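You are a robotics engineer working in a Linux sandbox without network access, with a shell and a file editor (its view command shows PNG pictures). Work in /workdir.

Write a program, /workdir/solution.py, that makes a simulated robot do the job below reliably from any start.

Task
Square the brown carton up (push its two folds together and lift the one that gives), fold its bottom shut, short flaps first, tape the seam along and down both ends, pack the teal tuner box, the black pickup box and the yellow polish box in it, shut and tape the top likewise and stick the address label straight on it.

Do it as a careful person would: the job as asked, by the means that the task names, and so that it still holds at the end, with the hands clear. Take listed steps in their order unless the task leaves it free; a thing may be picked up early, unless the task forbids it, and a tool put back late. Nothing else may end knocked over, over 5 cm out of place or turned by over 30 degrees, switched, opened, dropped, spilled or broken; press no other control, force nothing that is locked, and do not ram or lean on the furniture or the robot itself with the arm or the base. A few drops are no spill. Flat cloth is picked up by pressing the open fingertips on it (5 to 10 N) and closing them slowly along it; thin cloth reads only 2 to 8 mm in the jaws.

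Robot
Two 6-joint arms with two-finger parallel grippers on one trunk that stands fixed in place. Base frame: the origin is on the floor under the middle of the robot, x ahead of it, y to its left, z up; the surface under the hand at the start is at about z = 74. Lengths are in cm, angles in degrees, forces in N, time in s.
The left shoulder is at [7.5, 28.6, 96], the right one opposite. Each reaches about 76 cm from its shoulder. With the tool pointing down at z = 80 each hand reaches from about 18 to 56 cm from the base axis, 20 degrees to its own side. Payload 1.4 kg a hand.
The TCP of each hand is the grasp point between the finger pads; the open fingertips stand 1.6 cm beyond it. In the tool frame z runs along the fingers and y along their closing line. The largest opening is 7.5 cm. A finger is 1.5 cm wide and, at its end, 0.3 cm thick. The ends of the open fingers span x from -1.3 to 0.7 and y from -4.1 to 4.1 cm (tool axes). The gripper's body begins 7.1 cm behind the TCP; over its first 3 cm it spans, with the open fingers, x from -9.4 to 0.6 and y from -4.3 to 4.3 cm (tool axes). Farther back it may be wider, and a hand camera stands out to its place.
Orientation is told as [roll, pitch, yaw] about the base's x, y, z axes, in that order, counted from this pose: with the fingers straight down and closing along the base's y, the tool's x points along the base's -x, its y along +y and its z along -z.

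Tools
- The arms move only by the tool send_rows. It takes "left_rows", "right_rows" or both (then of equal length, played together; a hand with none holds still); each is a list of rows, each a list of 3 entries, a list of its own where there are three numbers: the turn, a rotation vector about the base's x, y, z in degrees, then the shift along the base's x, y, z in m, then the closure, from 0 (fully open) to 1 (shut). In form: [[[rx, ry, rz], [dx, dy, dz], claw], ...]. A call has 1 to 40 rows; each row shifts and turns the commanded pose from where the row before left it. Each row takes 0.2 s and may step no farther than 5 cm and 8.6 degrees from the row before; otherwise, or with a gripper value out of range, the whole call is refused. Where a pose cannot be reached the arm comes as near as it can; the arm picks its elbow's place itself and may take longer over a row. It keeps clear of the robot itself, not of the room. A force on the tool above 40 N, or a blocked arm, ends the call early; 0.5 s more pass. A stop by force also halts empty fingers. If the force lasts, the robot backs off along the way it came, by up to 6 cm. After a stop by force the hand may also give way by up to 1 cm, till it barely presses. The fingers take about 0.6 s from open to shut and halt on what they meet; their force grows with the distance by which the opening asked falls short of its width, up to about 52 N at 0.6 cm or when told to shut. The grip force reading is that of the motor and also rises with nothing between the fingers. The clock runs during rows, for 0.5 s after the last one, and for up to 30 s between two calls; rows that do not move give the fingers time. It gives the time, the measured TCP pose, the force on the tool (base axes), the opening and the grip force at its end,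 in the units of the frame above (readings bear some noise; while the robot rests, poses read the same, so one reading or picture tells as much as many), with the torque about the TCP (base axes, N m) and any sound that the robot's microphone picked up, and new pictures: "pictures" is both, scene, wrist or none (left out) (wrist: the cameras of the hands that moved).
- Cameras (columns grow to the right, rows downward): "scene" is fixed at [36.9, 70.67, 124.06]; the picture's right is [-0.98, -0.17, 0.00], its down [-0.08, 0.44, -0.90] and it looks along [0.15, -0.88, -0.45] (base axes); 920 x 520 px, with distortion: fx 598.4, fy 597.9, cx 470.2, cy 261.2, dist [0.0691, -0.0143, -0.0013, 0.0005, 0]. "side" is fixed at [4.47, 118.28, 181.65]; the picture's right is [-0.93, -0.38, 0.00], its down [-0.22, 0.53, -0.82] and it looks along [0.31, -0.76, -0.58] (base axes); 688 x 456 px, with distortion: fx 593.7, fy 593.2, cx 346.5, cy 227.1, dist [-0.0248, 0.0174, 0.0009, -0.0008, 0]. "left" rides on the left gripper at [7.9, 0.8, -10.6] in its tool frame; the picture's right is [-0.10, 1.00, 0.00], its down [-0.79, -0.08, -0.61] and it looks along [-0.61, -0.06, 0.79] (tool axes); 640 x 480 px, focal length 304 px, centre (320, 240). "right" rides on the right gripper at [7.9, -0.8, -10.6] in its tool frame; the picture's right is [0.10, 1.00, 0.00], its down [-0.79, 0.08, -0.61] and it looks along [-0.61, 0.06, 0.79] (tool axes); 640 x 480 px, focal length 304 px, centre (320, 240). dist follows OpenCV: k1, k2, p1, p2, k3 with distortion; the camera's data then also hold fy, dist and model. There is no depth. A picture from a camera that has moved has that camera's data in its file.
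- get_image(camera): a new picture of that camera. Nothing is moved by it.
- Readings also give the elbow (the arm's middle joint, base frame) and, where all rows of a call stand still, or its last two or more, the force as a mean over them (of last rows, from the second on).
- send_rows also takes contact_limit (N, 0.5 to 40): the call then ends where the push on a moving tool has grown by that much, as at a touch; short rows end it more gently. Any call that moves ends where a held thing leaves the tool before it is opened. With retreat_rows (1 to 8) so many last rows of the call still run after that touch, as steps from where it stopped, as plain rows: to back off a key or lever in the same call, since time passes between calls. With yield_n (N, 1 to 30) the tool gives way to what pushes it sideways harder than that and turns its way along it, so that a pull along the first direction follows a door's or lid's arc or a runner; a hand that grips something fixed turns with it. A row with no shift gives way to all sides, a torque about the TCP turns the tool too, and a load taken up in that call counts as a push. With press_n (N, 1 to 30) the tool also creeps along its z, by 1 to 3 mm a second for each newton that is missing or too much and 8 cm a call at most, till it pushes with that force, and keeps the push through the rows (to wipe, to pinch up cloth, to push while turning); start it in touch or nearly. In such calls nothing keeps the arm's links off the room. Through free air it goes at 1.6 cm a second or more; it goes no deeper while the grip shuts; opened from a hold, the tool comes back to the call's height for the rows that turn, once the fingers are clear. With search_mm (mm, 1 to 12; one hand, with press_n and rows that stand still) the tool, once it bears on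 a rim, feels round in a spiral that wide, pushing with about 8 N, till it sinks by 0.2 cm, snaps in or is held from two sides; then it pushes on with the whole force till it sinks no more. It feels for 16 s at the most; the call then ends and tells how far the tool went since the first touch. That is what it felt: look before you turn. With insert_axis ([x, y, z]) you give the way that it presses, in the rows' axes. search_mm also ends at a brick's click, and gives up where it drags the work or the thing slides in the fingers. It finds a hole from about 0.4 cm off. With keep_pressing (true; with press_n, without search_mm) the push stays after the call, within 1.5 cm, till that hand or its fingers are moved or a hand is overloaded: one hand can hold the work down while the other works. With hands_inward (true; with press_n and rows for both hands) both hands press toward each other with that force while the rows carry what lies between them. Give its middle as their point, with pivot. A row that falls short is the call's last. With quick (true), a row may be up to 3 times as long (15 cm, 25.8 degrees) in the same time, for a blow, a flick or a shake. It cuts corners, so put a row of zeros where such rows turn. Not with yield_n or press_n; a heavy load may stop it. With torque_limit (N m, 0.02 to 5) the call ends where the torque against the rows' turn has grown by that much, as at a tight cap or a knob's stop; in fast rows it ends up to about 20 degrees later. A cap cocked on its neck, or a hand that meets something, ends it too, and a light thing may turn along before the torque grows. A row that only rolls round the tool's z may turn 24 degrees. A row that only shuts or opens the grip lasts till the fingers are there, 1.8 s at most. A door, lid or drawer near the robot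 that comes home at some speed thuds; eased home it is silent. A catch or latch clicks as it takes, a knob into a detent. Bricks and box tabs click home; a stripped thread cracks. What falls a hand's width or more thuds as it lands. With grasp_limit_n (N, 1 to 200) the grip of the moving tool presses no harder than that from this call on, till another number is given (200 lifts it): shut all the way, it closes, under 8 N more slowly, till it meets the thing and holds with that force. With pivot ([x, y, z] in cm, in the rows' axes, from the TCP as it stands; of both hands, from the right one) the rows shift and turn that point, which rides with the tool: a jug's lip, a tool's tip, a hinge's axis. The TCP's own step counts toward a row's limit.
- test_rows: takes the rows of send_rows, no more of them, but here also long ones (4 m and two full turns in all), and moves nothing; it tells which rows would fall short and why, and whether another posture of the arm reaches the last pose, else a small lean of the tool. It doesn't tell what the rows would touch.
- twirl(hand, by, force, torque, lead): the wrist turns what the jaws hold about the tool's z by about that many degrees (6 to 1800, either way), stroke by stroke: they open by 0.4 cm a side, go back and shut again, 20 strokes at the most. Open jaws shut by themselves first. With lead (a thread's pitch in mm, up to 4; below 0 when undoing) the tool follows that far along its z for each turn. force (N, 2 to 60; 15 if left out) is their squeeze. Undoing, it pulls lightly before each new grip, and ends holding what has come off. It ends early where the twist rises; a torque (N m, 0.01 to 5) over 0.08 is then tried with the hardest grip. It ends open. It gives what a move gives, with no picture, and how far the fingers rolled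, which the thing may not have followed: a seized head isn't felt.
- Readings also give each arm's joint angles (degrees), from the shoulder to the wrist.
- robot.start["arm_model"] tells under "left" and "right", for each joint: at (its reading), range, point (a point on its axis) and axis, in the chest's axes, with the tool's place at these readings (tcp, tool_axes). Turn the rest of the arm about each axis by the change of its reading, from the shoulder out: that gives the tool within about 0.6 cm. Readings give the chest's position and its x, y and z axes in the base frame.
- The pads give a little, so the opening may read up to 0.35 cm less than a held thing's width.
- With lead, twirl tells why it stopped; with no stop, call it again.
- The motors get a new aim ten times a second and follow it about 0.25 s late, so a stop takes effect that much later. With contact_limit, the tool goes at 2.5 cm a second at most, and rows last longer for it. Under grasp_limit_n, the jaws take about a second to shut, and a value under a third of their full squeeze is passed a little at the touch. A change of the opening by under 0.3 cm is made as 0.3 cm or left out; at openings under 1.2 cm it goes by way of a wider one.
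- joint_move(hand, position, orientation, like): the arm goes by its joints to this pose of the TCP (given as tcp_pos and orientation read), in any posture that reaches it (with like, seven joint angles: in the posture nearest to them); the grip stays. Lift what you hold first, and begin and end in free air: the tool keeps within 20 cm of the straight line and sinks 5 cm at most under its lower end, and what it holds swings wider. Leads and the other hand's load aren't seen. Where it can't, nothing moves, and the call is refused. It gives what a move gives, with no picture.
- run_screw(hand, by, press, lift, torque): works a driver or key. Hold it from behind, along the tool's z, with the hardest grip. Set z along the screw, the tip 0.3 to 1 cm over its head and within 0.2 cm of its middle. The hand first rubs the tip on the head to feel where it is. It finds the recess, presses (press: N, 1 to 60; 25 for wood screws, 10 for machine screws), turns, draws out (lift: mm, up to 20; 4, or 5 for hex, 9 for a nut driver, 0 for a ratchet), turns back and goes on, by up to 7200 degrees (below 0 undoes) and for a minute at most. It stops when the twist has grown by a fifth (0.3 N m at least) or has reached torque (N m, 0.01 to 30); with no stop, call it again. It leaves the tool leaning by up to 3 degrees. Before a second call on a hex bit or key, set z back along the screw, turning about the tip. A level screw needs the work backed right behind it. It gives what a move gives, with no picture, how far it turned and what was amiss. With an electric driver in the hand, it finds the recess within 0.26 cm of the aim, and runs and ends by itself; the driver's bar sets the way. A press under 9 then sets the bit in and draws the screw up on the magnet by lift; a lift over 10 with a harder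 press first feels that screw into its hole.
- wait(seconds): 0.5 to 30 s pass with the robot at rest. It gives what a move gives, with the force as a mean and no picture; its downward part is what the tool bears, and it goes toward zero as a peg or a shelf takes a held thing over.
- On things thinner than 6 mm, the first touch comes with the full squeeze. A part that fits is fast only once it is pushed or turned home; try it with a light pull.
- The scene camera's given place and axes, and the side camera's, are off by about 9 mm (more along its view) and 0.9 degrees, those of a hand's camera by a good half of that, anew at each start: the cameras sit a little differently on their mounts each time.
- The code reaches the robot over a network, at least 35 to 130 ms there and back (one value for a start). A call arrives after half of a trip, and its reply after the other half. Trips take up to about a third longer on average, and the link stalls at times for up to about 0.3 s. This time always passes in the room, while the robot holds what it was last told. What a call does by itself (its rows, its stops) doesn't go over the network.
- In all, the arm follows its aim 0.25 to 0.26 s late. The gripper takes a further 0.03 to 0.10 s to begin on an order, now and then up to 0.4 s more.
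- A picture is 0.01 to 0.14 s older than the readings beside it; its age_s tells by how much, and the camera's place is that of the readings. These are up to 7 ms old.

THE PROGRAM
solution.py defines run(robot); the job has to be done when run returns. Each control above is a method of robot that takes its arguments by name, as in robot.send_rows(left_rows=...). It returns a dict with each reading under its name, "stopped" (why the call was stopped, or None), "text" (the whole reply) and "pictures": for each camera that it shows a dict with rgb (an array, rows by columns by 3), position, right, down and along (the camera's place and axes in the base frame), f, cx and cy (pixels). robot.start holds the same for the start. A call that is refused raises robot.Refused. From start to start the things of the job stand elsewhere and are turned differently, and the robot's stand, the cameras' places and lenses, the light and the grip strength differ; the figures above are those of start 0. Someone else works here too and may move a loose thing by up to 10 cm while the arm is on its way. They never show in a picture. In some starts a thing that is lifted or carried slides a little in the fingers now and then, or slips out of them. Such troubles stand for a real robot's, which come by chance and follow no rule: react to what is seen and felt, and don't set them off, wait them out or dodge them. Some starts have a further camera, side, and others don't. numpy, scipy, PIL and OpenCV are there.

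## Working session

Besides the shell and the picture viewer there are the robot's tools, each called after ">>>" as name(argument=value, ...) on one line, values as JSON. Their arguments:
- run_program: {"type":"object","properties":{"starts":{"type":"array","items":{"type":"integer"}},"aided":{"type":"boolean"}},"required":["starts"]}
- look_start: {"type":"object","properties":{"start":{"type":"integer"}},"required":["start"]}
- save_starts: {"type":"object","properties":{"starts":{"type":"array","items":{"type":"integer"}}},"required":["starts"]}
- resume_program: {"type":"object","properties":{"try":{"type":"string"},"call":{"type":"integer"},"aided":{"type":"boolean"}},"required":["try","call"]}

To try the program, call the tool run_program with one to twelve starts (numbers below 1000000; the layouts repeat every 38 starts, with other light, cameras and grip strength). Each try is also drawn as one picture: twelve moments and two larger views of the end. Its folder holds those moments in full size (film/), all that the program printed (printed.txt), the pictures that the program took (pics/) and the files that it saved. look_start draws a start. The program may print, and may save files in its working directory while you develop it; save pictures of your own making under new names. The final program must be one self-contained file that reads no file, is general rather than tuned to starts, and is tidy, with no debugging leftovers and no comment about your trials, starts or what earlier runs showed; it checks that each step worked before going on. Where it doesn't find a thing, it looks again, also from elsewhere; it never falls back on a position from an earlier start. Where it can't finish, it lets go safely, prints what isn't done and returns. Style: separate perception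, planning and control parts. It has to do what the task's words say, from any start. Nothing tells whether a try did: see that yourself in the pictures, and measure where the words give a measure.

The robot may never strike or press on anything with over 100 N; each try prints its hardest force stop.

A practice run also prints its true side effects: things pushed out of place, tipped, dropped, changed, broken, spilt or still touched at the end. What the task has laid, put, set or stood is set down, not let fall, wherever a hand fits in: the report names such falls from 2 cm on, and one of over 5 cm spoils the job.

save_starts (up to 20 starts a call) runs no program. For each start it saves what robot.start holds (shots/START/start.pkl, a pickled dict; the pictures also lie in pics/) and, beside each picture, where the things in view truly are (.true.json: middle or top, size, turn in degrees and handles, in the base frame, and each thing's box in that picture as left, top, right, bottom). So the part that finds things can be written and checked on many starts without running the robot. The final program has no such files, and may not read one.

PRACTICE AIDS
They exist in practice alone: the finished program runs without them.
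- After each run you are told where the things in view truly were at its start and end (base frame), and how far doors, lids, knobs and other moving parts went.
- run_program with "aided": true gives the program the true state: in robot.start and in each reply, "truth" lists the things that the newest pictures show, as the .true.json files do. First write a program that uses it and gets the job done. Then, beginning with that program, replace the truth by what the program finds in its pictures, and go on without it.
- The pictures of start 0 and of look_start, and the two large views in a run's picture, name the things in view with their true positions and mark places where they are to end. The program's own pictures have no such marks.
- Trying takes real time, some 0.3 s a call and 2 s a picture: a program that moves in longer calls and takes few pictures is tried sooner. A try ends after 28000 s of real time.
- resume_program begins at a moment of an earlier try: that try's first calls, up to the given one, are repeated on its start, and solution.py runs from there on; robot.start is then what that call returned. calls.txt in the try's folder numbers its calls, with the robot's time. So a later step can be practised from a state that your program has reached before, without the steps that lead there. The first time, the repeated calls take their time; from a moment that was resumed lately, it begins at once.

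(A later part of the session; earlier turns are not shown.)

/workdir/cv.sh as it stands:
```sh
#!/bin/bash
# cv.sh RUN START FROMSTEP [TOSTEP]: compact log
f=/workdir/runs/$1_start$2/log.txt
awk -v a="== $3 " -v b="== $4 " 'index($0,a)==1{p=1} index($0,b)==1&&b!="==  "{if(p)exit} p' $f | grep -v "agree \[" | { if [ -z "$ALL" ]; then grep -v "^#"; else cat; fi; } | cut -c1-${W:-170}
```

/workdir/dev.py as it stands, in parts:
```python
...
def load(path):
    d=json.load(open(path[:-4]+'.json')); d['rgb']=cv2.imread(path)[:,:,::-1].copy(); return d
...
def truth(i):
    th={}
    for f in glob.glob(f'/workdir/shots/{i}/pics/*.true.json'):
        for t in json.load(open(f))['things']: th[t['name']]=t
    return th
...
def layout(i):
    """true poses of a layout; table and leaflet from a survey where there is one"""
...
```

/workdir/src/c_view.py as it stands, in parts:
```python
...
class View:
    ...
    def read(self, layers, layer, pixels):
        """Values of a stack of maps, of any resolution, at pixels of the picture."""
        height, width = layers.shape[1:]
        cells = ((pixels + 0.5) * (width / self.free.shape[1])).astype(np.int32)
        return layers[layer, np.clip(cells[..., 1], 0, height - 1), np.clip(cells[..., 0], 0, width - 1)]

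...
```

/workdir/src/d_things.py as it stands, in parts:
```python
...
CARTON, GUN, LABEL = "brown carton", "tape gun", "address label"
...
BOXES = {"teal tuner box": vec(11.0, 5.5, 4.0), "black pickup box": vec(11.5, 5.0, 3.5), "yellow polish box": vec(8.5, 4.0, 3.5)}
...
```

View /workdir/pics/m.png

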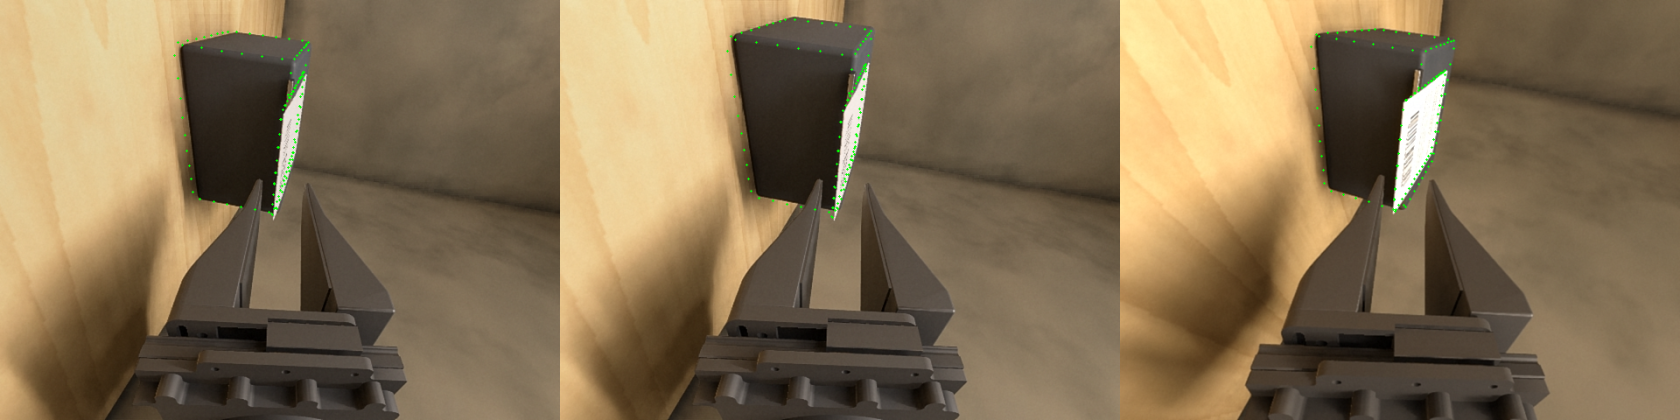

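```bash
cd /workdir && grep -h " r .* g0\.0[0-9]* " runs/068*/log.txt runs/088*/log.txt | tail -22 | cut -c1-100; echo; grep -oh " g0\.0[0-9]* " runs/089_*/log.txt | sort | uniq -c; ALL=1 W=170 ./cv.sh 089 9 pack | grep -v "SEEN\|TRUE" | sed -n '1,200p' | awk 'NR>36' | head -70
```

```text
#232 t488 l [55.6  6.4 82.6] F7 g0.0 r [ 33.  -10.8  83.8] F2 g0.0 w 89.5 
#235 t495 r [33.1 -8.2 97.5] F3 g0.0 w 89.5 
#237 t500 r [ 30.7 -31.8 102.7] F2 g0.0 w 89.5 
#249 t522 r [ 37.2 -10.1  98.4] F4 g0.0 w 89.5 
#355 t747 r [44.1 -5.7 84.3] F13 g0.0 w 89.4 
#356 t752 l [ 48.8   2.4 106.1] F6 g2.17 r [44.  -5.7 84.2] F12 g0.0 w 89.4  heard: rip, rip, rip, r
#357 t758 l [ 61.4  12.  102.3] F6 g2.17 r [44.  -5.6 84.2] F13 g0.0 w 89.4  heard: rip, rip, rip
#358 t761 l [65.7 15.3 98.9] F7 g2.17 r [44.  -5.6 84.2] F13 g0.0 w 89.4 
#362 t765 l [64.9 14.8 98.3] F11 g2.2 r [44.1 -5.6 84.3] F13 g0.0 w 89.4  heard: rip
#363 t767 l [64.8 14.8 94.7] F8 g2.2 r [44.1 -5.6 84.3] F13 g0.0 w 89.4  heard: rip, snap, rip
#364 t772 l [63.6 14.  97.1] F6 g2.2 r [44.  -5.6 84.3] F13 g0.0 w 89.4  heard: rip
#365 t773 r [43.5 -4.9 86.5] F6 g0.0 w 89.4 
#376 t792 r [36.  -8.9 98.4] F4 g0.0 w 89.4 
#378 t794 r [ 32.8 -10.7  92.9] F3 g0.0 w 89.4 
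#394 t826 r [ 59.8 -30.4  82.2] F4 g0.04 w 89.4 
#395 t827 r [ 57.4 -29.9  82.8] F4 g0.04 w 89.4 
#396 t830 r [ 53.4 -28.7  89.3] F4 g0.04 w 89.4 
#398 t833 r [38.9  1.8 93.9] F2 g0.04 w 89.4 
#399 t834 r [38.8  1.8 93.8] F3 g0.04 w 89.4 
#400 t835 r [38.8  1.8 93.7] F2 g0.04 w 89.4 
#401 t836 r [38.9  1.8 93.8] F3 g0.04 w 89.4 
#402 t839 r [37.7  0.7 86.2] F3 g0.04 w 89.4 

    434  g0.0 
      6  g0.03 
      6  g0.04 
   note yellow polish box [ 53.1 -37. ] 96 err [0.  0.2] 0.0
#270 t545 r [ 54.1 -38.4  80.5] F4 g6.71 w 90.5 stopped in row 4 (right hand): the force on the tool passed its limit at 40 N (the readings are from after the stop); the 
#271 t546 r [ 53.9 -38.4  80.7] F1 g6.71 w 90.5 
#272 t548 r [ 51.4 -36.   87.6] F2 g6.67 w 90.5 
   note yellow polish box [ 53.1 -37. ] 96 err [0.  0.2] 0.0
   note yellow polish box [ 53.3 -37.2] 98 err [0.2 0.1] 2.0
#274 t551 l [38.6  8.8 97.9] F4 g0.0 w 90.5 
#276 t554 r [ 36.9 -12.7  94.9] F3 g6.67 w 90.5 
#278 t559 r [ 50.9 -38.1  80.1] F1 g6.67 w 90.5 
   note yellow polish box [ 53.2 -37.2] 97 err [0.1 0.1] 1.5
   note yellow polish box [ 53.3 -37.2] 98 err [0.2 0.1] 2.0
#280 t561 r [ 51.7 -38.1  77. ] F6 g6.67 w 90.5 stopped in row 5 (right hand): the force on the tool passed its limit at 45 N (the readings are from after the stop); the 
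#281 t562 r [ 51.7 -38.1  77.1] F1 g6.67 w 90.5 
#282 t564 r [ 50.4 -36.1  84.5] F3 g6.67 w 90.5 
   note yellow polish box [ 53.3 -37.2] 98 err [0.2 0.1] 2.0
   note yellow polish box [ 53.1 -37.2] 97 err [-0.  0.] 0.9
#284 t565 l [37.8 10.1 98. ] F4 g0.0 w 90.5 
#286 t570 r [ 37.6 -11.6  94.9] F3 g6.67 w 90.5 
#288 t575 r [ 52.  -38.3  80.8] F4 g6.67 w 90.5 
   note yellow polish box [ 53.1 -37.2] 97 err [-0.  0.] 0.8
   note yellow polish box [ 53.1 -37.2] 97 err [-0.  0.] 0.9
#290 t577 r [ 53.4 -38.7  80.7] F7 g6.67 w 90.5 stopped in row 4 (right hand): the force on the tool passed its limit at 40 N (the readings are from after the stop); the 
#291 t578 r [ 53.5 -38.7  80.6] F7 g6.67 w 90.5 
#292 t580 r [ 51.2 -36.4  87.5] F3 g6.67 w 90.5 
   note yellow polish box [ 53.1 -37.2] 97 err [-0.  0.] 0.9
   note yellow polish box [ 53.1 -37.2] 97 err [0. 0.] 0.9
#294 t581 l [37.8 10.1 98. ] F3 g0.0 w 90.5 
#296 t585 r [ 36.8 -11.9  94.7] F3 g6.67 w 90.5 
#298 t590 r [ 51.5 -38.4  79.9] F3 g6.67 w 90.5 
   note yellow polish box [ 53.1 -37.4] 97 err [-0.  -0.2] 0.9
   note yellow polish box [ 53.1 -37.2] 97 err [0. 0.] 0.9
#300 t592 r [ 51.6 -38.4  76.4] F4 g6.67 w 90.5 stopped in row 5 (right hand): the force on the tool passed its limit at 45 N (the readings are from after the stop); the 
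#301 t593 r [ 51.7 -38.3  76.4] F3 g6.67 w 90.5 
#302 t595 r [ 50.6 -36.1  84.1] F2 g6.67 w 90.5 
   note yellow polish box [ 53.1 -37.2] 97 err [0.9 0.2] 1.9
   note yellow polish box [ 52.3 -37.4] 96 err [0.1 0.1] 1.2
#304 t596 l [37.8 10.1 98. ] F2 g0.0 w 90.5 
#306 t600 r [ 37.7 -11.8  95.3] F4 g6.67 w 90.5 
#308 t605 r [ 51.3 -38.5  80.7] F3 g6.67 w 90.5 
   note yellow polish box [ 52.2 -37.5] 96 err [-0. -0.] 1.1
   note yellow polish box [ 52.3 -37.4] 96 err [0.1 0.1] 1.2
#310 t607 r [ 51.9 -38.3  75.8] F18 g6.63 w 90.5 
#311 t608 r [ 51.8 -38.4  75.6] F16 g6.59 w 90.5 
#312 t609 r [ 51.8 -38.4  75.5] F19 g6.67 w 90.5 
#313 t610 r [ 51.8 -38.5  75.5] F23 g6.59 w 90.5 
#314 t612 r [ 53.  -38.3  75.6] F8 g4.8 w 90.5 
#315 t613 r [ 52.9 -38.4  75.7] F13 g6.71 w 90.5 
#316 t615 r [ 52.7 -38.5  81. ] F4 g6.67 w 90.5 
#317 t616 r [ 51.  -38.4  80.8] F5 g6.67 w 90.5 
   note yellow polish box [ 52.6 -37.5] 96 err [ 0.1 -0.2] 0.3
   note yellow polish box [ 52.3 -37.4] 96 err [-0.2 -0. ] 0.2
#319 t618 r [ 53.1 -38.2  76. ] F4 g6.67 w 90.5 
#320 t619 r [ 52.9 -38.3  75.8] F4 g6.67 w 90.5 
#321 t620 r [ 52.9 -38.4  75.8] F5 g6.67 w 90.5 
#322 t621 r [ 52.5 -38.5  75.8] F3 g6.67 w 90.5 
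#323 t623 r [ 52.5 -38.6  75.8] F1 g4.68 w 90.5 
#324 t624 r [ 52.5 -38.5  75.8] F1 g6.67 w 90.5 
#325 t626 r [ 50.4 -38.9  80.1] F5 g6.67 w 90.5 
#326 t628 r [ 51.  -38.6  80.5] F2 g6.67 w 90.5 
   note yellow polish box [ 52.4 -37.5] 96 err [ 0. -0.] -0.2
   note yellow polish box [ 52.3 -37.4] 96 err [-0.1  0.1] 0.2
#328 t630 r [ 52.9 -38.2  76.1] F4 g6.67 w 90.5 
#329 t630 r [ 52.9 -38.3  75.9] F3 g6.67 w 90.5 
#330 t631 r [ 52.9 -38.3  75.8] F2 g6.67 w 90.5 
#331 t632 r [ 52.8 -38.4  75.8] F3 g6.67 w 90.5 
#332 t634 r [ 52.6 -38.5  75.7] F3 g4.72 w 90.5 
#333 t636 r [ 52.6 -38.4  75.7] F2 g6.67 w 90.5 
#334 t637 r [ 50.6 -38.7  80.1] F4 g6.71 w 90.5 
!  MISHAP the hand does not get the yellow polish box into the carton ['pack:2721', 'pack:2545']
#336 t638 l [37.5 10.1 98.3] F2 g0.0 w 90.5 
```

```bash
cd /workdir && cat > /tmp/q.py <<'EOF'
exec(open('/workdir/dev.py').read())
for i in range(38):
    T=truth(i); W=layout(i)
    ot={}
    for f in glob.glob(f'/workdir/shots/{i}/pics/*.true.json'):
        for t in json.load(open(f))['things']:
            if not any(k in t['name'] for k in ('carton','box','label','gun')): ot.setdefault(t['name'],set()).add(tuple(t['centre'][:2]))
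    s=pickle.load(open(f'/workdir/shots/{i}/start.pkl','rb'))
    print(i,'tab',W.get('table'),'|',*[f"{n[:4]} {W[n].p[0]:.0f},{W[n].p[1]:.0f},{W[n].yaw%180:.0f}" if W[n] is not None else n[:4]+' -' for n in (*BOXES,LABEL,GUN)], {k[:8]:sorted(v)[0] for k,v in ot.items()})
EOF
python3 /tmp/q.py; sed -n 45,94p src/b_body.py
```

```text
0 tab [ 32.6 -44. ] | teal 52,-35,13 blac 40,-27,102 yell 54,-25,8 addr 73,-30,162 tape 54,32,178 {}
1 tab [ 22.4 -54.2] | teal 43,-36,109 blac 30,-33,89 yell 31,-45,21 addr 55,-39,20 tape 42,22,10 {}
2 tab [ 27.8 -44. ] | teal 54,-24,1 blac 32,-32,95 yell 51,-34,101 addr 70,-28,13 tape 52,34,5 {'grey bar': (37.5, 48.5), 'wound co': (49.0, 48.0)}
3 tab [ 32.6 -44. ] | teal 48,-25,100 blac 39,-25,99 yell 40,-36,7 addr 60,-34,20 tape 54,34,0 {}
4 tab None | teal 44,-28,5 blac 34,-28,93 yell 51,-40,77 addr 64,-35,22 tape - {}
5 tab None | teal 52,-32,102 blac 36,-28,127 yell 37,-40,168 addr 61,-37,0 tape - {}
6 tab [ 27.2 -44.6] | teal 44,-24,101 blac 35,-26,91 yell 56,-26,113 addr 69,-29,12 tape 50,31,2 {}
7 tab None | teal 48,-45,22 blac 34,-37,90 yell 52,-32,82 addr 64,-38,0 tape 49,22,5 {}
8 tab [ 22.4 -54.8] | teal 38,-33,177 blac 27,-44,103 yell 39,-45,85 addr 59,-41,13 tape 44,21,3 {}
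9 tab [ 22.4 -54.2] | teal 37,-45,82 blac 27,-35,93 yell 53,-37,96 addr 61,-37,4 tape 44,23,7 {}
10 tab None | teal 38,-25,43 blac 34,-36,8 yell 51,-28,44 addr 64,-33,174 tape - {}
11 tab None | teal 43,-28,80 blac 35,-33,93 yell 53,-34,123 addr 66,-29,163 tape 48,31,8 {}
12 tab [ 32.6 -54.2] | teal 58,-47,2 blac 42,-40,118 yell 58,-35,35 addr 70,-43,12 tape 52,22,3 {}
13 tab None | teal 47,-23,85 blac 38,-27,81 yell 48,-35,170 addr 64,-28,170 tape - {}
14 tab [ 27.2 -44. ] | teal 44,-26,89 blac 34,-26,83 yell 53,-26,72 addr 63,-31,163 tape 47,33,179 {}
15 tab None | teal 43,-27,90 blac 32,-25,110 yell 50,-25,83 addr 64,-28,0 tape 49,32,5 {}
16 tab None | teal 38,-32,89 blac 30,-34,98 yell 47,-32,19 addr 60,-33,5 tape 44,27,178 {}
17 tab None | teal 42,-26,84 blac 33,-27,86 yell 51,-24,71 addr 63,-32,149 tape - {}
18 tab None | teal 43,-27,86 blac 35,-26,96 yell 54,-28,92 addr 64,-30,25 tape - {}
19 tab None | teal 55,-36,139 blac 37,-36,22 yell 45,-22,125 addr 68,-29,170 tape - {}
20 tab None | teal 48,-23,132 blac 36,-27,94 yell 48,-36,148 addr 65,-28,155 tape - {}
21 tab [ 17.6 -54.2] | teal 37,-34,84 blac 22,-34,97 yell 45,-28,97 addr 56,-41,26 tape 36,24,0 {}
22 tab None | teal 43,-27,90 blac 32,-32,77 yell 52,-36,14 addr 64,-28,0 tape - {}
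23 tab [ 27.8 -44.6] | teal 45,-25,99 blac 36,-30,101 yell 56,-27,70 addr 66,-30,22 tape 51,35,0 {}
24 tab None | teal 42,-24,90 blac 33,-33,104 yell 52,-18,3 addr 58,-34,174 tape - {}
25 tab None | teal 38,-27,90 blac 28,-36,125 yell 49,-30,178 addr 58,-28,0 tape - {}
26 tab None | teal 41,-24,95 blac 29,-30,96 yell 44,-38,173 addr 58,-31,19 tape - {}
27 tab None | teal 46,-24,165 blac 34,-34,70 yell 50,-35,4 addr 64,-34,177 tape - {}
28 tab [ 17.6 -50. ] | teal 35,-41,163 blac 32,-29,88 yell 46,-32,94 addr 55,-33,2 tape 36,26,4 {}
29 tab [ 32.6 -48.8] | teal 54,-43,15 blac 39,-39,120 yell 54,-32,176 addr 68,-38,161 tape 53,29,3 {}
30 tab None | teal 55,-28,96 blac 38,-26,144 yell 38,-39,24 addr 67,-32,13 tape 47,33,0 {}
31 tab None | teal 48,-34,76 blac 38,-33,69 yell 60,-26,69 addr 70,-37,171 tape 52,29,178 {}
32 tab None | teal 43,-24,69 blac 34,-33,81 yell 46,-34,2 addr 65,-32,16 tape - {}
33 tab [ 22.4 -44.6] | teal 41,-34,102 blac 30,-26,117 yell 35,-15,6 addr 61,-32,167 tape 49,35,0 {}
34 tab [ 14.6 -44.6] | teal 43,-27,110 blac 25,-27,55 yell 41,-38,21 addr 54,-33,3 tape 37,34,0 {}
35 tab None | teal 43,-38,83 blac 34,-32,90 yell 48,-27,3 addr 64,-33,0 tape 49,27,5 {}
36 tab None | teal 38,-34,102 blac 29,-26,84 yell 54,-27,62 addr 63,-29,175 tape 42,32,1 {}
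37 tab [ 32.  -44.6] | teal 56,-23,147 blac 40,-24,83 yell 50,-35,58 addr 70,-30,8 tape 51,32,178 {}
        start, half = (points - self.pose.p) @ self.pose.R, np.maximum(self.size / 2 - 0.03, 0.005)
        way = (eye - self.pose.p) @ self.pose.R - start + 1e-9
        near, far = (-np.sign(way) * half - start) / way, (np.sign(way) * half - start) / way
        return np.maximum(near.max(axis=1), 0) < np.minimum(far.min(axis=1), 1)


class Drum(Block):
    """The cylinder that stands in a block."""

    def distances(self, points):
        local = (points - self.pose.p) @ self.pose.R
        out, up = np.hypot(local[..., 0], local[..., 1]) - self.size[0] / 2, np.abs(local[..., 2]) - self.size[2] / 2
        return np.hypot(np.maximum(out, 0), np.maximum(up, 0)) + np.minimum(np.maximum(out, up), 0)


CARRIAGE = Block(Pose((-4.3, 0, -8.15)), (10.2, 10.6, 3.7))


def placed(balls, pose):
    return np.column_stack([pose(balls[:, :3]), balls[:, 3]])


class Posture:
    """An arm at given joint angles: its outline, and balls that fill it."""

    def __init__(self, hand, q, gap, load=None):
        self.hand, self.q = hand, q
        shoulder, elbow, wrist, centre, self.tool = arm_points(hand, q)
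        forearm = Pose(elbow, turn(Z, -SIDE[hand] * q[0]) @ turn(Y, q[1] + q[2]))
        link = Pose(wrist, forearm.R @ turn(Y, q[3]))
        links = np.vstack([placed(FOREARM_BULK, forearm), placed(WRIST_BULK, link)])
        fingers = FINGER_OUTLINE[:, :3] + np.outer(FINGER_OUTLINE[:, 3], Y * gap)
        points = self.tool(np.vstack([fingers, HOUSING]))
        load = np.zeros((0, 4)) if load is None else load
        hand_balls, load = placed(HAND_BULK, self.tool), placed(load, self.tool)
        self.upper_arm = np.array([(*(shoulder + (elbow - shoulder) * t), 4.0) for t in np.linspace(-0.2, 0.9, 9)])
        self.outline = np.vstack([np.column_stack([points, np.zeros(len(points))]), links, load])
        self.front = np.vstack([np.column_stack([points[:len(fingers)], np.full(len(fingers), 0.1)]), hand_balls, load])
        self.bulk = np.vstack([self.front, links, self.upper_arm])


class Sweep:
    """The space that an arm fills in several postures."""

    def __init__(self, postures):
        self.bulk = np.vstack([posture.bulk for posture in postures])


def ball_gap(some, others):
    return float((cdist(some[:, :3], others[:, :3]) - some[:, None, 3] - others[None, :, 3]).min())
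```

```bash
cd /workdir && cat src/f2_clamp.py; grep -h "bench\|rear" runs/089_*/log.txt; ./cv.sh 089 21 square_up stand_up | head -8;  ./cv.sh 089 34 square_up stand_up | head -8
```

```text
# ---------------------------------------------------------------- planning: carrying the carton between both hands

CARTON_FORCE = 11.0
BITE = 2.8
REARING = 28
END_FACE = WALL_HALF[0] + CARD / 2
GRIPPING_CORNERS = (vec(0.27, 0.75, 0.6), vec(0.3, 0.55, 0.78), vec(0.05, 0.8, 0.6), vec(0.45, 0.65, 0.61), vec(0.3, 0.85, 0.43))


def clamp_options(hand, stations):
    """Ways for a shut hand to press on an end wall. Its tip grips with a corner of a finger's back, and slips when set on squarely."""
    inward = -SIDE[hand] * X
    for (rank, facing), back, side in itertools.product(enumerate(GRIPPING_CORNERS), (1, -1), range(0, 360, 10)):
        axes = turn(X, side) @ tool_axes(inward, Z) @ tool_axes(unit(facing * (1, back, 1)), X).T
        yield rank / 10, [Aim.at(line(-inward * (END_FACE + out)), line.R @ axes, vec(0.7, 0.25 * back, 1.6), line.R @ inward * force, 0.0)
                          for line, out, force in stations]


def plan_clamp(room, ways):
    """Of some ways (lines between the hands, and the carton at their end) the first that both hands can take: their aims, and that carton."""
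    for lines, carton in ways:
        stations = ([(lines[0], out, 0) for out in (2.2, 0.6, -0.1)] + [(line, 0, CARTON_FORCE) for line in lines]
                    + [(lines[-1], out, 0) for out in (0, 2.2)])
        touched = [[Block(line, (2 * END_FACE, 30, 30))] for line, _, _ in stations]
        with contextlib.suppress(Trouble):
            return {hand: room.choose(hand, clamp_options(hand, stations), ignore=[CARTON], touched=touched, least=0.5, enough=2.0)
                    for hand in SIDE}, carton
    raise Trouble("the hands have no room to take the carton")


def level(pose, across, height):
    """A level line along a pose's x, at a distance across it and a height over the table."""
    return Pose((*pose(0, across, 0)[:2], TABLE_Z + height), turn(Z, pose.yaw))


def outline(block):
    return Shape().solid(block, None, 3.0).rims


def free_places(room, start, goal, below, shear=0.0):
    """The standing carton at those frames from a goal back to a start where it has room."""
    cartons = [standing(start.toward(goal, share), below, shear) for share in (1, 0.75, 0.5, 0.25, 0)]
    return [carton for carton in cartons[:-1] if room.space(outline(carton.hull()), [CARTON]) > 1.2] + cartons[-1:]


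def rearing(tube, angle):
    """The lying tube, tipped up about the edge of its far end."""
    edge = tube.wall(1, -1)(0, -OPEN_HEIGHT, CARD / 2)
    return Carton(tube.pose.turned(tube.pose.R[:, 0], -angle, edge), tube.shear)


def righting(start, end):
    """The tube on its way from one pose to another, its lowest corner a little over the table."""
    for share in (0.2, 0.4, 0.6, 0.8, 1.0):
        carton = Carton(start.pose.toward(end.pose, share), start.shear)
        yield Carton(carton.pose.shifted(Z * (TABLE_Z + 2.2 - carton.hull().corners()[:, 2].min())), start.shear)


def rearing_options(tube, end):
    """Ways to hook the lower finger under the lying tube's uppermost flap, close the jaws on the flap as it rises into
    line with them, and set the tube on its end."""
    carried = list(righting(rearing(tube, REARING), end))
    for slope in (25, 35, 45, 55):
        hooked = [(rearing(tube, REARING * share), slope * (1 - share)) for share in (0, 0.15, 0.4, 0.7, 1)]
        for camera, tilt, along in itertools.product((1, -1), (0, -15, 15, -30), (0, -3, 3, -5.5, 5.5)):
            def aim(carton, askew=0, gap=0.0, slack=0.0):
                flap = carton.flap(1, 1, 0)
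                axes = flap.R @ turn(X, askew) @ turn(Z, tilt * camera) @ tool_axes(-Y, X * camera)
                lower = -np.sign(axes[:, 1] @ flap.R[:, 2])
                return Aim.at(flap(along, FLAP, -CARD / 2), axes, vec(0, lower * (max(gap, CARD) / 2 - slack), 1.6 - BITE), gap=gap)

            about, down = aim(tube, slope, FULL_GAP, 3.2 - slope / 30), aim(end)
            yield slope / 50 + abs(tilt) / 40 + abs(along) / 8, {
                "near": [about.away(-about.pose.R[:, 2] * 4)], "about": [about],
                "hook": [aim(carton, askew, BITE * math.tan(math.radians(askew)) + 0.6) for carton, askew in hooked],
                "carry": [aim(carton) for carton in carried], "down": [down], "off": [down.changed(gap=4.0).away(-down.pose.R[:, 2] * 5)]}


def plan_standing_up(room, tube, goal):
    """A hand, its aims that set the lying tube on its top end as near to a level frame as they can, and the carton there."""
    ends = itertools.product((0, 180, 25, 155, 50, 130, 75, 105), (0, -3, -6), (0, -4, 4))
    best, plan = -math.inf, None
    for cost, spin, back, aside in sorted((abs(wrap(spin, 180)) / 60 - back / 8 + abs(aside) / 8, spin, back, aside) for spin, back, aside in ends):
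        end = standing(goal.shifted((back, aside, 0)) @ Pose(R=turn(Z, spin - 180)), OPEN_HEIGHT, tube.shear)
        if best > 1.2 - cost or abs(wrap(end.pose.yaw - tube.pose.yaw)) > 110:
            continue
        space = room.space(np.vstack([outline(carton.hull()) for carton in (*righting(rearing(tube, REARING), end), end)]), [CARTON])
        for hand in SIDE:
            ease, stages = room.rank(hand, rearing_options(tube, end), REST[OTHER[hand]].posture(OTHER[hand]), ignore=[CARTON], enough=1.6)
            if min(ease, space + 0.5) - cost > best:
                best, plan = min(ease, space + 0.5) - cost, (hand, stages, end.faced())
    if plan is None:
        raise Trouble("the hands have no room to stand it up")
    return plan


def plan_lift(room, carton, goal):
    """The carton, taken near its top, is lifted a little and carried as far toward a level frame as can be."""
    height = carton.below + SHUT_HEIGHT - 2.8
    return plan_clamp(room, [([level(carton.pose.toward(there.pose, share), 0, height + lift) for share, lift in ((0, 0), (0, 1.2), (1, 1.2), (1, 0))], there)
                             for there in free_places(room, carton.ground, goal, carton.below)[:-1]])


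ROLLING = ((2, 9.1, 0), (0.5, 11.5, 25), (-1.5, 13.2, 50), (-2.5, 14, 80), (-2.5, 15.5, 120))
LANDING = ((10, 15.5, 145), (7.5, 13.7, 145), (3.6, 12.8, 158), (0.4, 11.2, 170), (-2, 9.3, 180))


def plan_turning_over(room, carton, goal):
    """The carton, taken low and to one side, rolls over as it is lifted, and is let down about the edge of its bottom."""
    ways = []
    for short, side in itertools.product((0, 3, 6, 9), (1, -1)):
        end = standing(goal @ Pose(-Y * side * short), SHUT_HEIGHT)
        lines = [level(at.pose, side * across, height) for at, stations in ((carton, ROLLING), (end, LANDING)) for across, height, _ in stations]
        hull = carton.hull(SHUT_HEIGHT).on(lines[0].inv())
        swept = np.vstack([outline(hull.on(line @ Pose(R=turn(X, side * roll)))) for line, (_, _, roll) in zip(lines, ROLLING + LANDING)])
        ways.append((min(room.space(swept, [CARTON]), 1.5), lines, end))
    return plan_clamp(room, [way[1:] for way in sorted(ways, key=lambda way: -way[0]) if way[0] > -0.5])


def lifting_options(cartons):
    """Ways to pinch the edge of a long flap and take the carton through a list of poses, hanging from it."""
    for side, camera, tilt, along in itertools.product((1, -1), (1, -1), (0, -15, 15, -30, 30, -45, 45), (0, -3, 3)):
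        grasp = Pose((along, FLAP - 1.8, 0), turn(Z, tilt) @ tool_axes(-Y, X * camera))
        held = [Aim(carton.flap(1, side, 0) @ grasp, gap=0.0) for carton in cartons]
        about, down = held[0].changed(gap=4.0), held[-1]
        yield abs(tilt) / 60 + abs(along) / 10, {
            "near": [about.away(-about.pose.R[:, 2] * 5)], "about": [about], "carry": [aim.away(Z * 2) for aim in held],
            "down": [down], "off": [down.changed(gap=4.0).away(-down.pose.R[:, 2] * 5)]}


def plan_shift(room, carton, goal):
    """A hand, and its aims that take the carton by a flap as far toward a level frame as they can; and the carton there."""
    for there in free_places(room, carton.ground, goal, carton.below)[:-1]:
        cartons = [Carton(carton.pose.toward(there.pose, share), carton.shear, carton.below) for share in np.linspace(0, 1, 4)]
        plans = [(*room.rank(hand, lifting_options(cartons), REST[OTHER[hand]].posture(OTHER[hand]), ignore=[CARTON], enough=2.0), hand)
                 for hand in SIDE]
        _, aims, hand = max(plans, key=lambda plan: plan[0])
        if aims:
            return hand, aims, cartons[-1]
    raise Trouble("the hands have no room to move the carton")
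   bench [43.5 -1. ] 38 cpu 1.2
   rear right [43.3 -0.2] 94 -> [43.5 -1. ] 38 tool z [ 0.7  0.6 -0.4] cpu 0.61
   bench [43.5 -1. ] 38 cpu 1.69
   rear right [42.7  0.9] 75 -> [43.5 -1. ] 38 tool z [ 0.9  0.3 -0.4] cpu 0.72
   bench [41.  2.] 38 cpu 1.42
   rear right [35.8 -5. ] 100 -> [38.  2.] 38 tool z [ 0.6  0.4 -0.7] cpu 1.19
   bench [43.5 -1. ] 38 cpu 1.11
   rear right [51.3 -1.2] 118 -> [43.5 -1. ] 38 tool z [ 0.5  0.8 -0.4] cpu 0.9
   bench [41. -1.] 38 cpu 2.0
   rear right [34.8  0.4] 86 -> [41. -1.] 38 tool z [ 0.5  0.5 -0.7] cpu 0.8
#148 t293 r [ 31.7 -12.2  98.9] F13 g3.49 w 89.6  the right forearm leant on something, up to 22 N
#149 t296 l [ 36.4   0.9 103.3] F3 g4.52 w 89.5  the right forearm leant on something, up to 27 N
#151 t297 l [ 33.3  11.3 104.6] F4 g4.52 w 89.5  the right forearm leant on something, up to 32 N hardest press of base, trunk or arm so far: 32 N
#153 t300 r [ 30.7  -8.5 105.8] F5 g3.49 w 89.5  the right forearm leant on something, up to 27 N hardest press of base, trunk or arm so far: 32 N
   bench [43.5 -1. ] 38 cpu 1.49
   rear right [50.3 -5.2] 70 -> [43.5  3. ] 38 tool z [ 0.9  0.2 -0.4] cpu 3.6
   bench [43.5 -4. ] 36 cpu 0.94
   rear right [ 45.  -13.4] 85 -> [43.5 -4. ] 36 tool z [ 0.7  0.4 -0.5] cpu 0.68
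   bench [43.5 -1. ] 38 cpu 1.28
   rear right [38.4 -8.2] 77 -> [43.5 -1. ] 38 tool z [ 0.8  0.3 -0.5] cpu 0.6
== square_up from call 52 cpu 15
   note brown carton [28.2  2.8] -82 err [-0.1  0. ] 0.7
   note brown carton [28.2  2.7] -82 err [-0.1 -0.1] 0.6
   note brown carton [36.5  2.7] -82 err [1.3 0.1] -0.4
   note brown carton [35.3  2.6] -82 err [ 0.1 -0. ] 0.3
   note brown carton [35.3  2.6] -82 err [ 0. -0.] 0.3
   note brown carton [35.3  2.6] -82 err [ 0.1 -0. ] 0.3
   spread 36.33
== square_up from call 52 cpu 17
   note brown carton [27.  8.] -88 err [0.  0.2] -0.5
   note brown carton [27.2  7.8] -88 err [0.2 0. ] -0.5
   note brown carton [37.   7.8] -88 err [1.8 0. ] 0.5
   note brown carton [35.4  7.8] -88 err [ 0.3 -0. ] 0.2
   note brown carton [35.5  7.7] -88 err [ 0.3 -0.2] -0.0
   note brown carton [35.4  7.8] -88 err [ 0.3 -0. ] 0.2
   spread 36.31
```

```bash
cd /workdir && ALL=1 W=200 ./cv.sh 089 37 tape2 label | grep -A32 "in hand" | grep -v "note\|SEEN\|TRUE" | cut -c1-150 | head -64; grep -l leant runs/089_*/log.txt; grep -B4 -A6 "^#148" runs/089_start34/log.txt | cut -c1-150
```

```text
   in hand: roller off [0. 0. 0.] turn 0.0
#328 t663 l [30.1 -9.  99.8] F7 g2.19 w 90.3 
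#329 t664 l [ 30.   -8.9 100.4] F6 g2.19 w 90.3 
#330 t665 l [ 30.   -8.9 100.7] F3 g2.19 w 90.3 
#331 t666 l [ 30.9  -8.2 100.6] F8 g2.19 r [45.4  3.3 84.5] F22 g4.68 w 90.3 
   stroke miss [ 0.9  0.1 -0. ] R [-1.1 -0.3  0.1] felt [ 7.7 -4.2 -3.4]
#332 t668 l [ 30.9  -8.4 104. ] F9 g2.19 r [45.4  3.3 84.5] F22 g4.68 w 90.3 
   stroke miss [ 0.8  0.2 -0.6] R [-1.1 -0.3  0.1] felt [5.8 7.  5.4]
#333 t672 l [ 32.8  -6.9 107.7] F5 g2.19 r [45.7  3.4 84.6] F25 g4.68 w 90.3 
   stroke miss [-0.   0.1 -0.2] R [-1.1 -0.3  0.1] felt [-0.7  5.5  4. ]
#334 t673 l [ 32.8  -6.9 106.5] F2 g2.19 r [45.7  3.4 84.6] F25 g4.68 w 90.3 
   stroke miss [-0.2 -0.5  0.3] R [-1.1 -0.3  0.1] felt [-1.1  9.7 -2.4]
#335 t675 l [ 35.7  -5.5 106.6] F5 g2.19 r [45.7  3.4 84.6] F25 g4.68 w 90.3 
   stroke miss [-1.1 -0.6  0.4] R [-1.1 -0.4  0.1] felt [ 0.4 10.4 -2.5]
#336 t682 r [44.3 -5.  84.2] F19 g0.0 w 90.3 
#337 t687 l [ 49.1   2.8 105.5] F5 g2.19 r [44.3 -4.9 84.2] F18 g0.0 w 90.3 
#338 t692 l [ 61.6  12.5 101.9] F5 g2.19 r [44.3 -5.  84.2] F18 g0.0 w 90.3 
   stroke miss [-0.4 -0.1  0. ] R [-0.3 -0.6 -0.1] felt [ 1.8  2.  -6.7]
#339 t696 l [66.  15.8 98.9] F3 g2.19 r [44.3 -5.  84.2] F19 g0.0 w 90.3 
   stroke miss [ 0.6 -0.6 -0.1] R [-0.3 -0.6 -0.1] felt [0.5 2.1 1.4]
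#340 t697 l [65.9 16.  98.6] F3 g2.19 w 90.3 
#341 t698 l [65.9 16.2 98.2] F3 g2.19 w 90.3 
#342 t699 l [65.  15.5 98.2] F6 g2.19 r [44.3 -4.9 84.2] F20 g0.0 w 90.3 
   stroke miss [-0.1 -0.   0.2] R [-0.4 -0.6 -0.1] felt [-7.7  0.3 -0.1]
#343 t701 l [64.9 15.5 94.4] F5 g2.19 r [44.3 -4.9 84.2] F19 g0.0 w 90.3 
   stroke miss [-0.1 -0.1  0.3] R [-0.4 -0.6 -0.1] felt [-7.8  0.1 -0.6]
#344 t706 l [63.9 14.8 97.1] F6 g2.19 r [44.2 -5.  84.2] F19 g0.0 w 90.3 
   stroke miss [-0.   0.3 -0.1] R [-0.3 -0.6 -0.1] felt [-0.5 -1.5 -0.4]
#345 t707 r [44.2 -4.7 86. ] F8 g0.0 w 90.3 
#346 t713 l [34.  20.4 80.8] F4 g2.19 w 90.3 
#347 t715 l [35.  20.7 75.2] F3 g2.19 w 90.3 
#348 t716 l [34.2 20.4 74.9] F2 g6.0 w 90.3 
#349 t718 l [33.9 20.6 81. ] F2 g6.0 w 90.3 
--
   in hand: roller off [0.1 0.  0. ] turn -0.0
#389 t780 l [ 30.   -8.9 100.1] F7 g2.19 w 90.2 
#390 t781 l [ 30.   -8.9 100.6] F2 g2.19 w 90.2 
#391 t782 l [ 30.   -8.9 100.5] F2 g2.19 w 90.2 
#392 t783 l [ 30.1  -8.9 100.6] F6 g2.19 w 90.2 
#393 t784 l [ 31.2  -8.1 100.6] F8 g2.19 r [45.3  3.2 84.6] F21 g4.74 w 90.2  heard: rip
   stroke miss [ 0.9  0.1 -0.1] R [-1.1 -0.3  0.1] felt [6.4 2.  1.3]
#394 t786 l [ 31.2  -8.3 104.1] F9 g2.19 r [45.3  3.2 84.6] F21 g4.74 w 90.2  heard: rip
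   stroke miss [ 0.9  0.1 -0.5] R [-1.1 -0.3  0.1] felt [5.1 9.6 7. ]
#395 t789 l [ 33.   -6.9 107.7] F4 g2.19 r [45.5  3.3 84.8] F22 g4.74 w 90.2 
   stroke miss [ 0.1 -0.1 -0.3] R [-1.2 -0.3  0.2] felt [-1.5  9.2  6.5]
#396 t790 l [ 32.9  -6.8 107.8] F5 g2.19 w 90.1 
#397 t792 l [ 32.8  -6.8 106.4] F2 g2.19 r [45.6  3.3 84.7] F21 g4.71 w 90.1  heard: rip
   stroke miss [-0.1 -0.3  0.1] R [-1.2 -0.3  0.1] felt [-1.3 10.6 -1.4]
#398 t794 l [ 36.   -5.3 106.4] F4 g2.19 r [45.6  3.3 84.7] F20 g4.71 w 90.1  heard: rip
   stroke miss [-0.7 -0.4  0.1] R [-1.2 -0.3  0.1] felt [-0.5 13.7  0.6]
#399 t801 r [44.3 -5.2 84.2] F19 g0.0 w 90.1 
#400 t806 l [ 49.2   3.1 105.3] F5 g2.19 r [44.3 -5.2 84.3] F18 g0.0 w 90.1  heard: rip, rip, rip, rip
#401 t811 l [ 61.8  13.  101.8] F7 g2.19 r [44.2 -5.2 84.2] F18 g0.0 w 90.1  heard: rip, rip, rip
   stroke miss [-0.  -0.1 -0.3] R [-0.2 -0.8  0.1] felt [ 1.1  1.6 -6.4]
#402 t815 l [65.9 16.2 98.9] F2 g2.19 r [44.2 -5.2 84.2] F18 g0.0 w 90.1 
   stroke miss [ 0.6 -0.5 -0.1] R [-0.2 -0.8  0.1] felt [0.2 1.7 1. ]
#403 t816 l [65.8 16.5 98.5] F3 g2.19 w 90.1 
#404 t816 l [65.8 16.4 98.2] F5 g2.19 w 90.1 
#405 t818 l [64.9 15.6 98.3] F12 g2.19 r [44.3 -5.2 84.3] F18 g0.0 w 90.1  heard: rip
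   stroke miss [-0.4 -0.   0.3] R [-0.3 -0.8 -0. ] felt [-6.8  0.9  0.2]
#406 t820 l [64.8 15.5 94.5] F5 g2.19 r [44.3 -5.1 84.3] F17 g0.0 w 90.1  heard: rip
   stroke miss [-0.6 -0.1  0.5] R [-0.2 -0.8 -0. ] felt [-6.4  1.4  0.3]
#407 t825 l [64.  14.9 97.2] F7 g2.19 r [44.2 -5.2 84.3] F20 g0.0 w 90.1  heard: snap, rip, snap
   stroke miss [-0.1 -0.  -0. ] R [-0.2 -0.8  0.1] felt [0.4 0.9 0.6]
runs/089_start34/log.txt
#144 t283 l [39.  -2.3 94.6] F7 g4.45 r [35.4 -9.8 96.4] F7 g0.25 w 89.2 
#145 t284 l [38.2 -1.3 92.7] F9 g0.95 w 89.2 
#146 t289 r [34.2 -7.7 93.1] F11 g2.03 w 89.6 
#147 t292 r [ 35.8 -10.6  97.2] F3 g3.49 w 89.6 
#148 t293 r [ 31.7 -12.2  98.9] F13 g3.49 w 89.6  the right forearm leant on something, up to 22 N
#149 t296 l [ 36.4   0.9 103.3] F3 g4.52 w 89.5  the right forearm leant on something, up to 27 N
   after near_flap [-0.1  0.1 -0.1] [ 0.1 -0.1 -0.3]
   TRUE [40.4 -1.8 87.1] 35.0 up 180 wall 89.5 B [88, 87, 50, 42] T [1, 0, 1, 1]
#151 t297 l [ 33.3  11.3 104.6] F4 g4.52 w 89.5  the right forearm leant on something, up to 32 N hardest press of base, trunk or arm so far: 32 N
#153 t300 r [ 30.7  -8.5 105.8] F5 g3.49 w 89.5  the right forearm leant on something, up to 27 N hardest press of base, trunk or arm so far: 32 N
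   SEEN [40.5 -1.8 87.2] 35.2 shear 0 [90 87 51 42] agree 0.22 views 2 cpu 1.46
```

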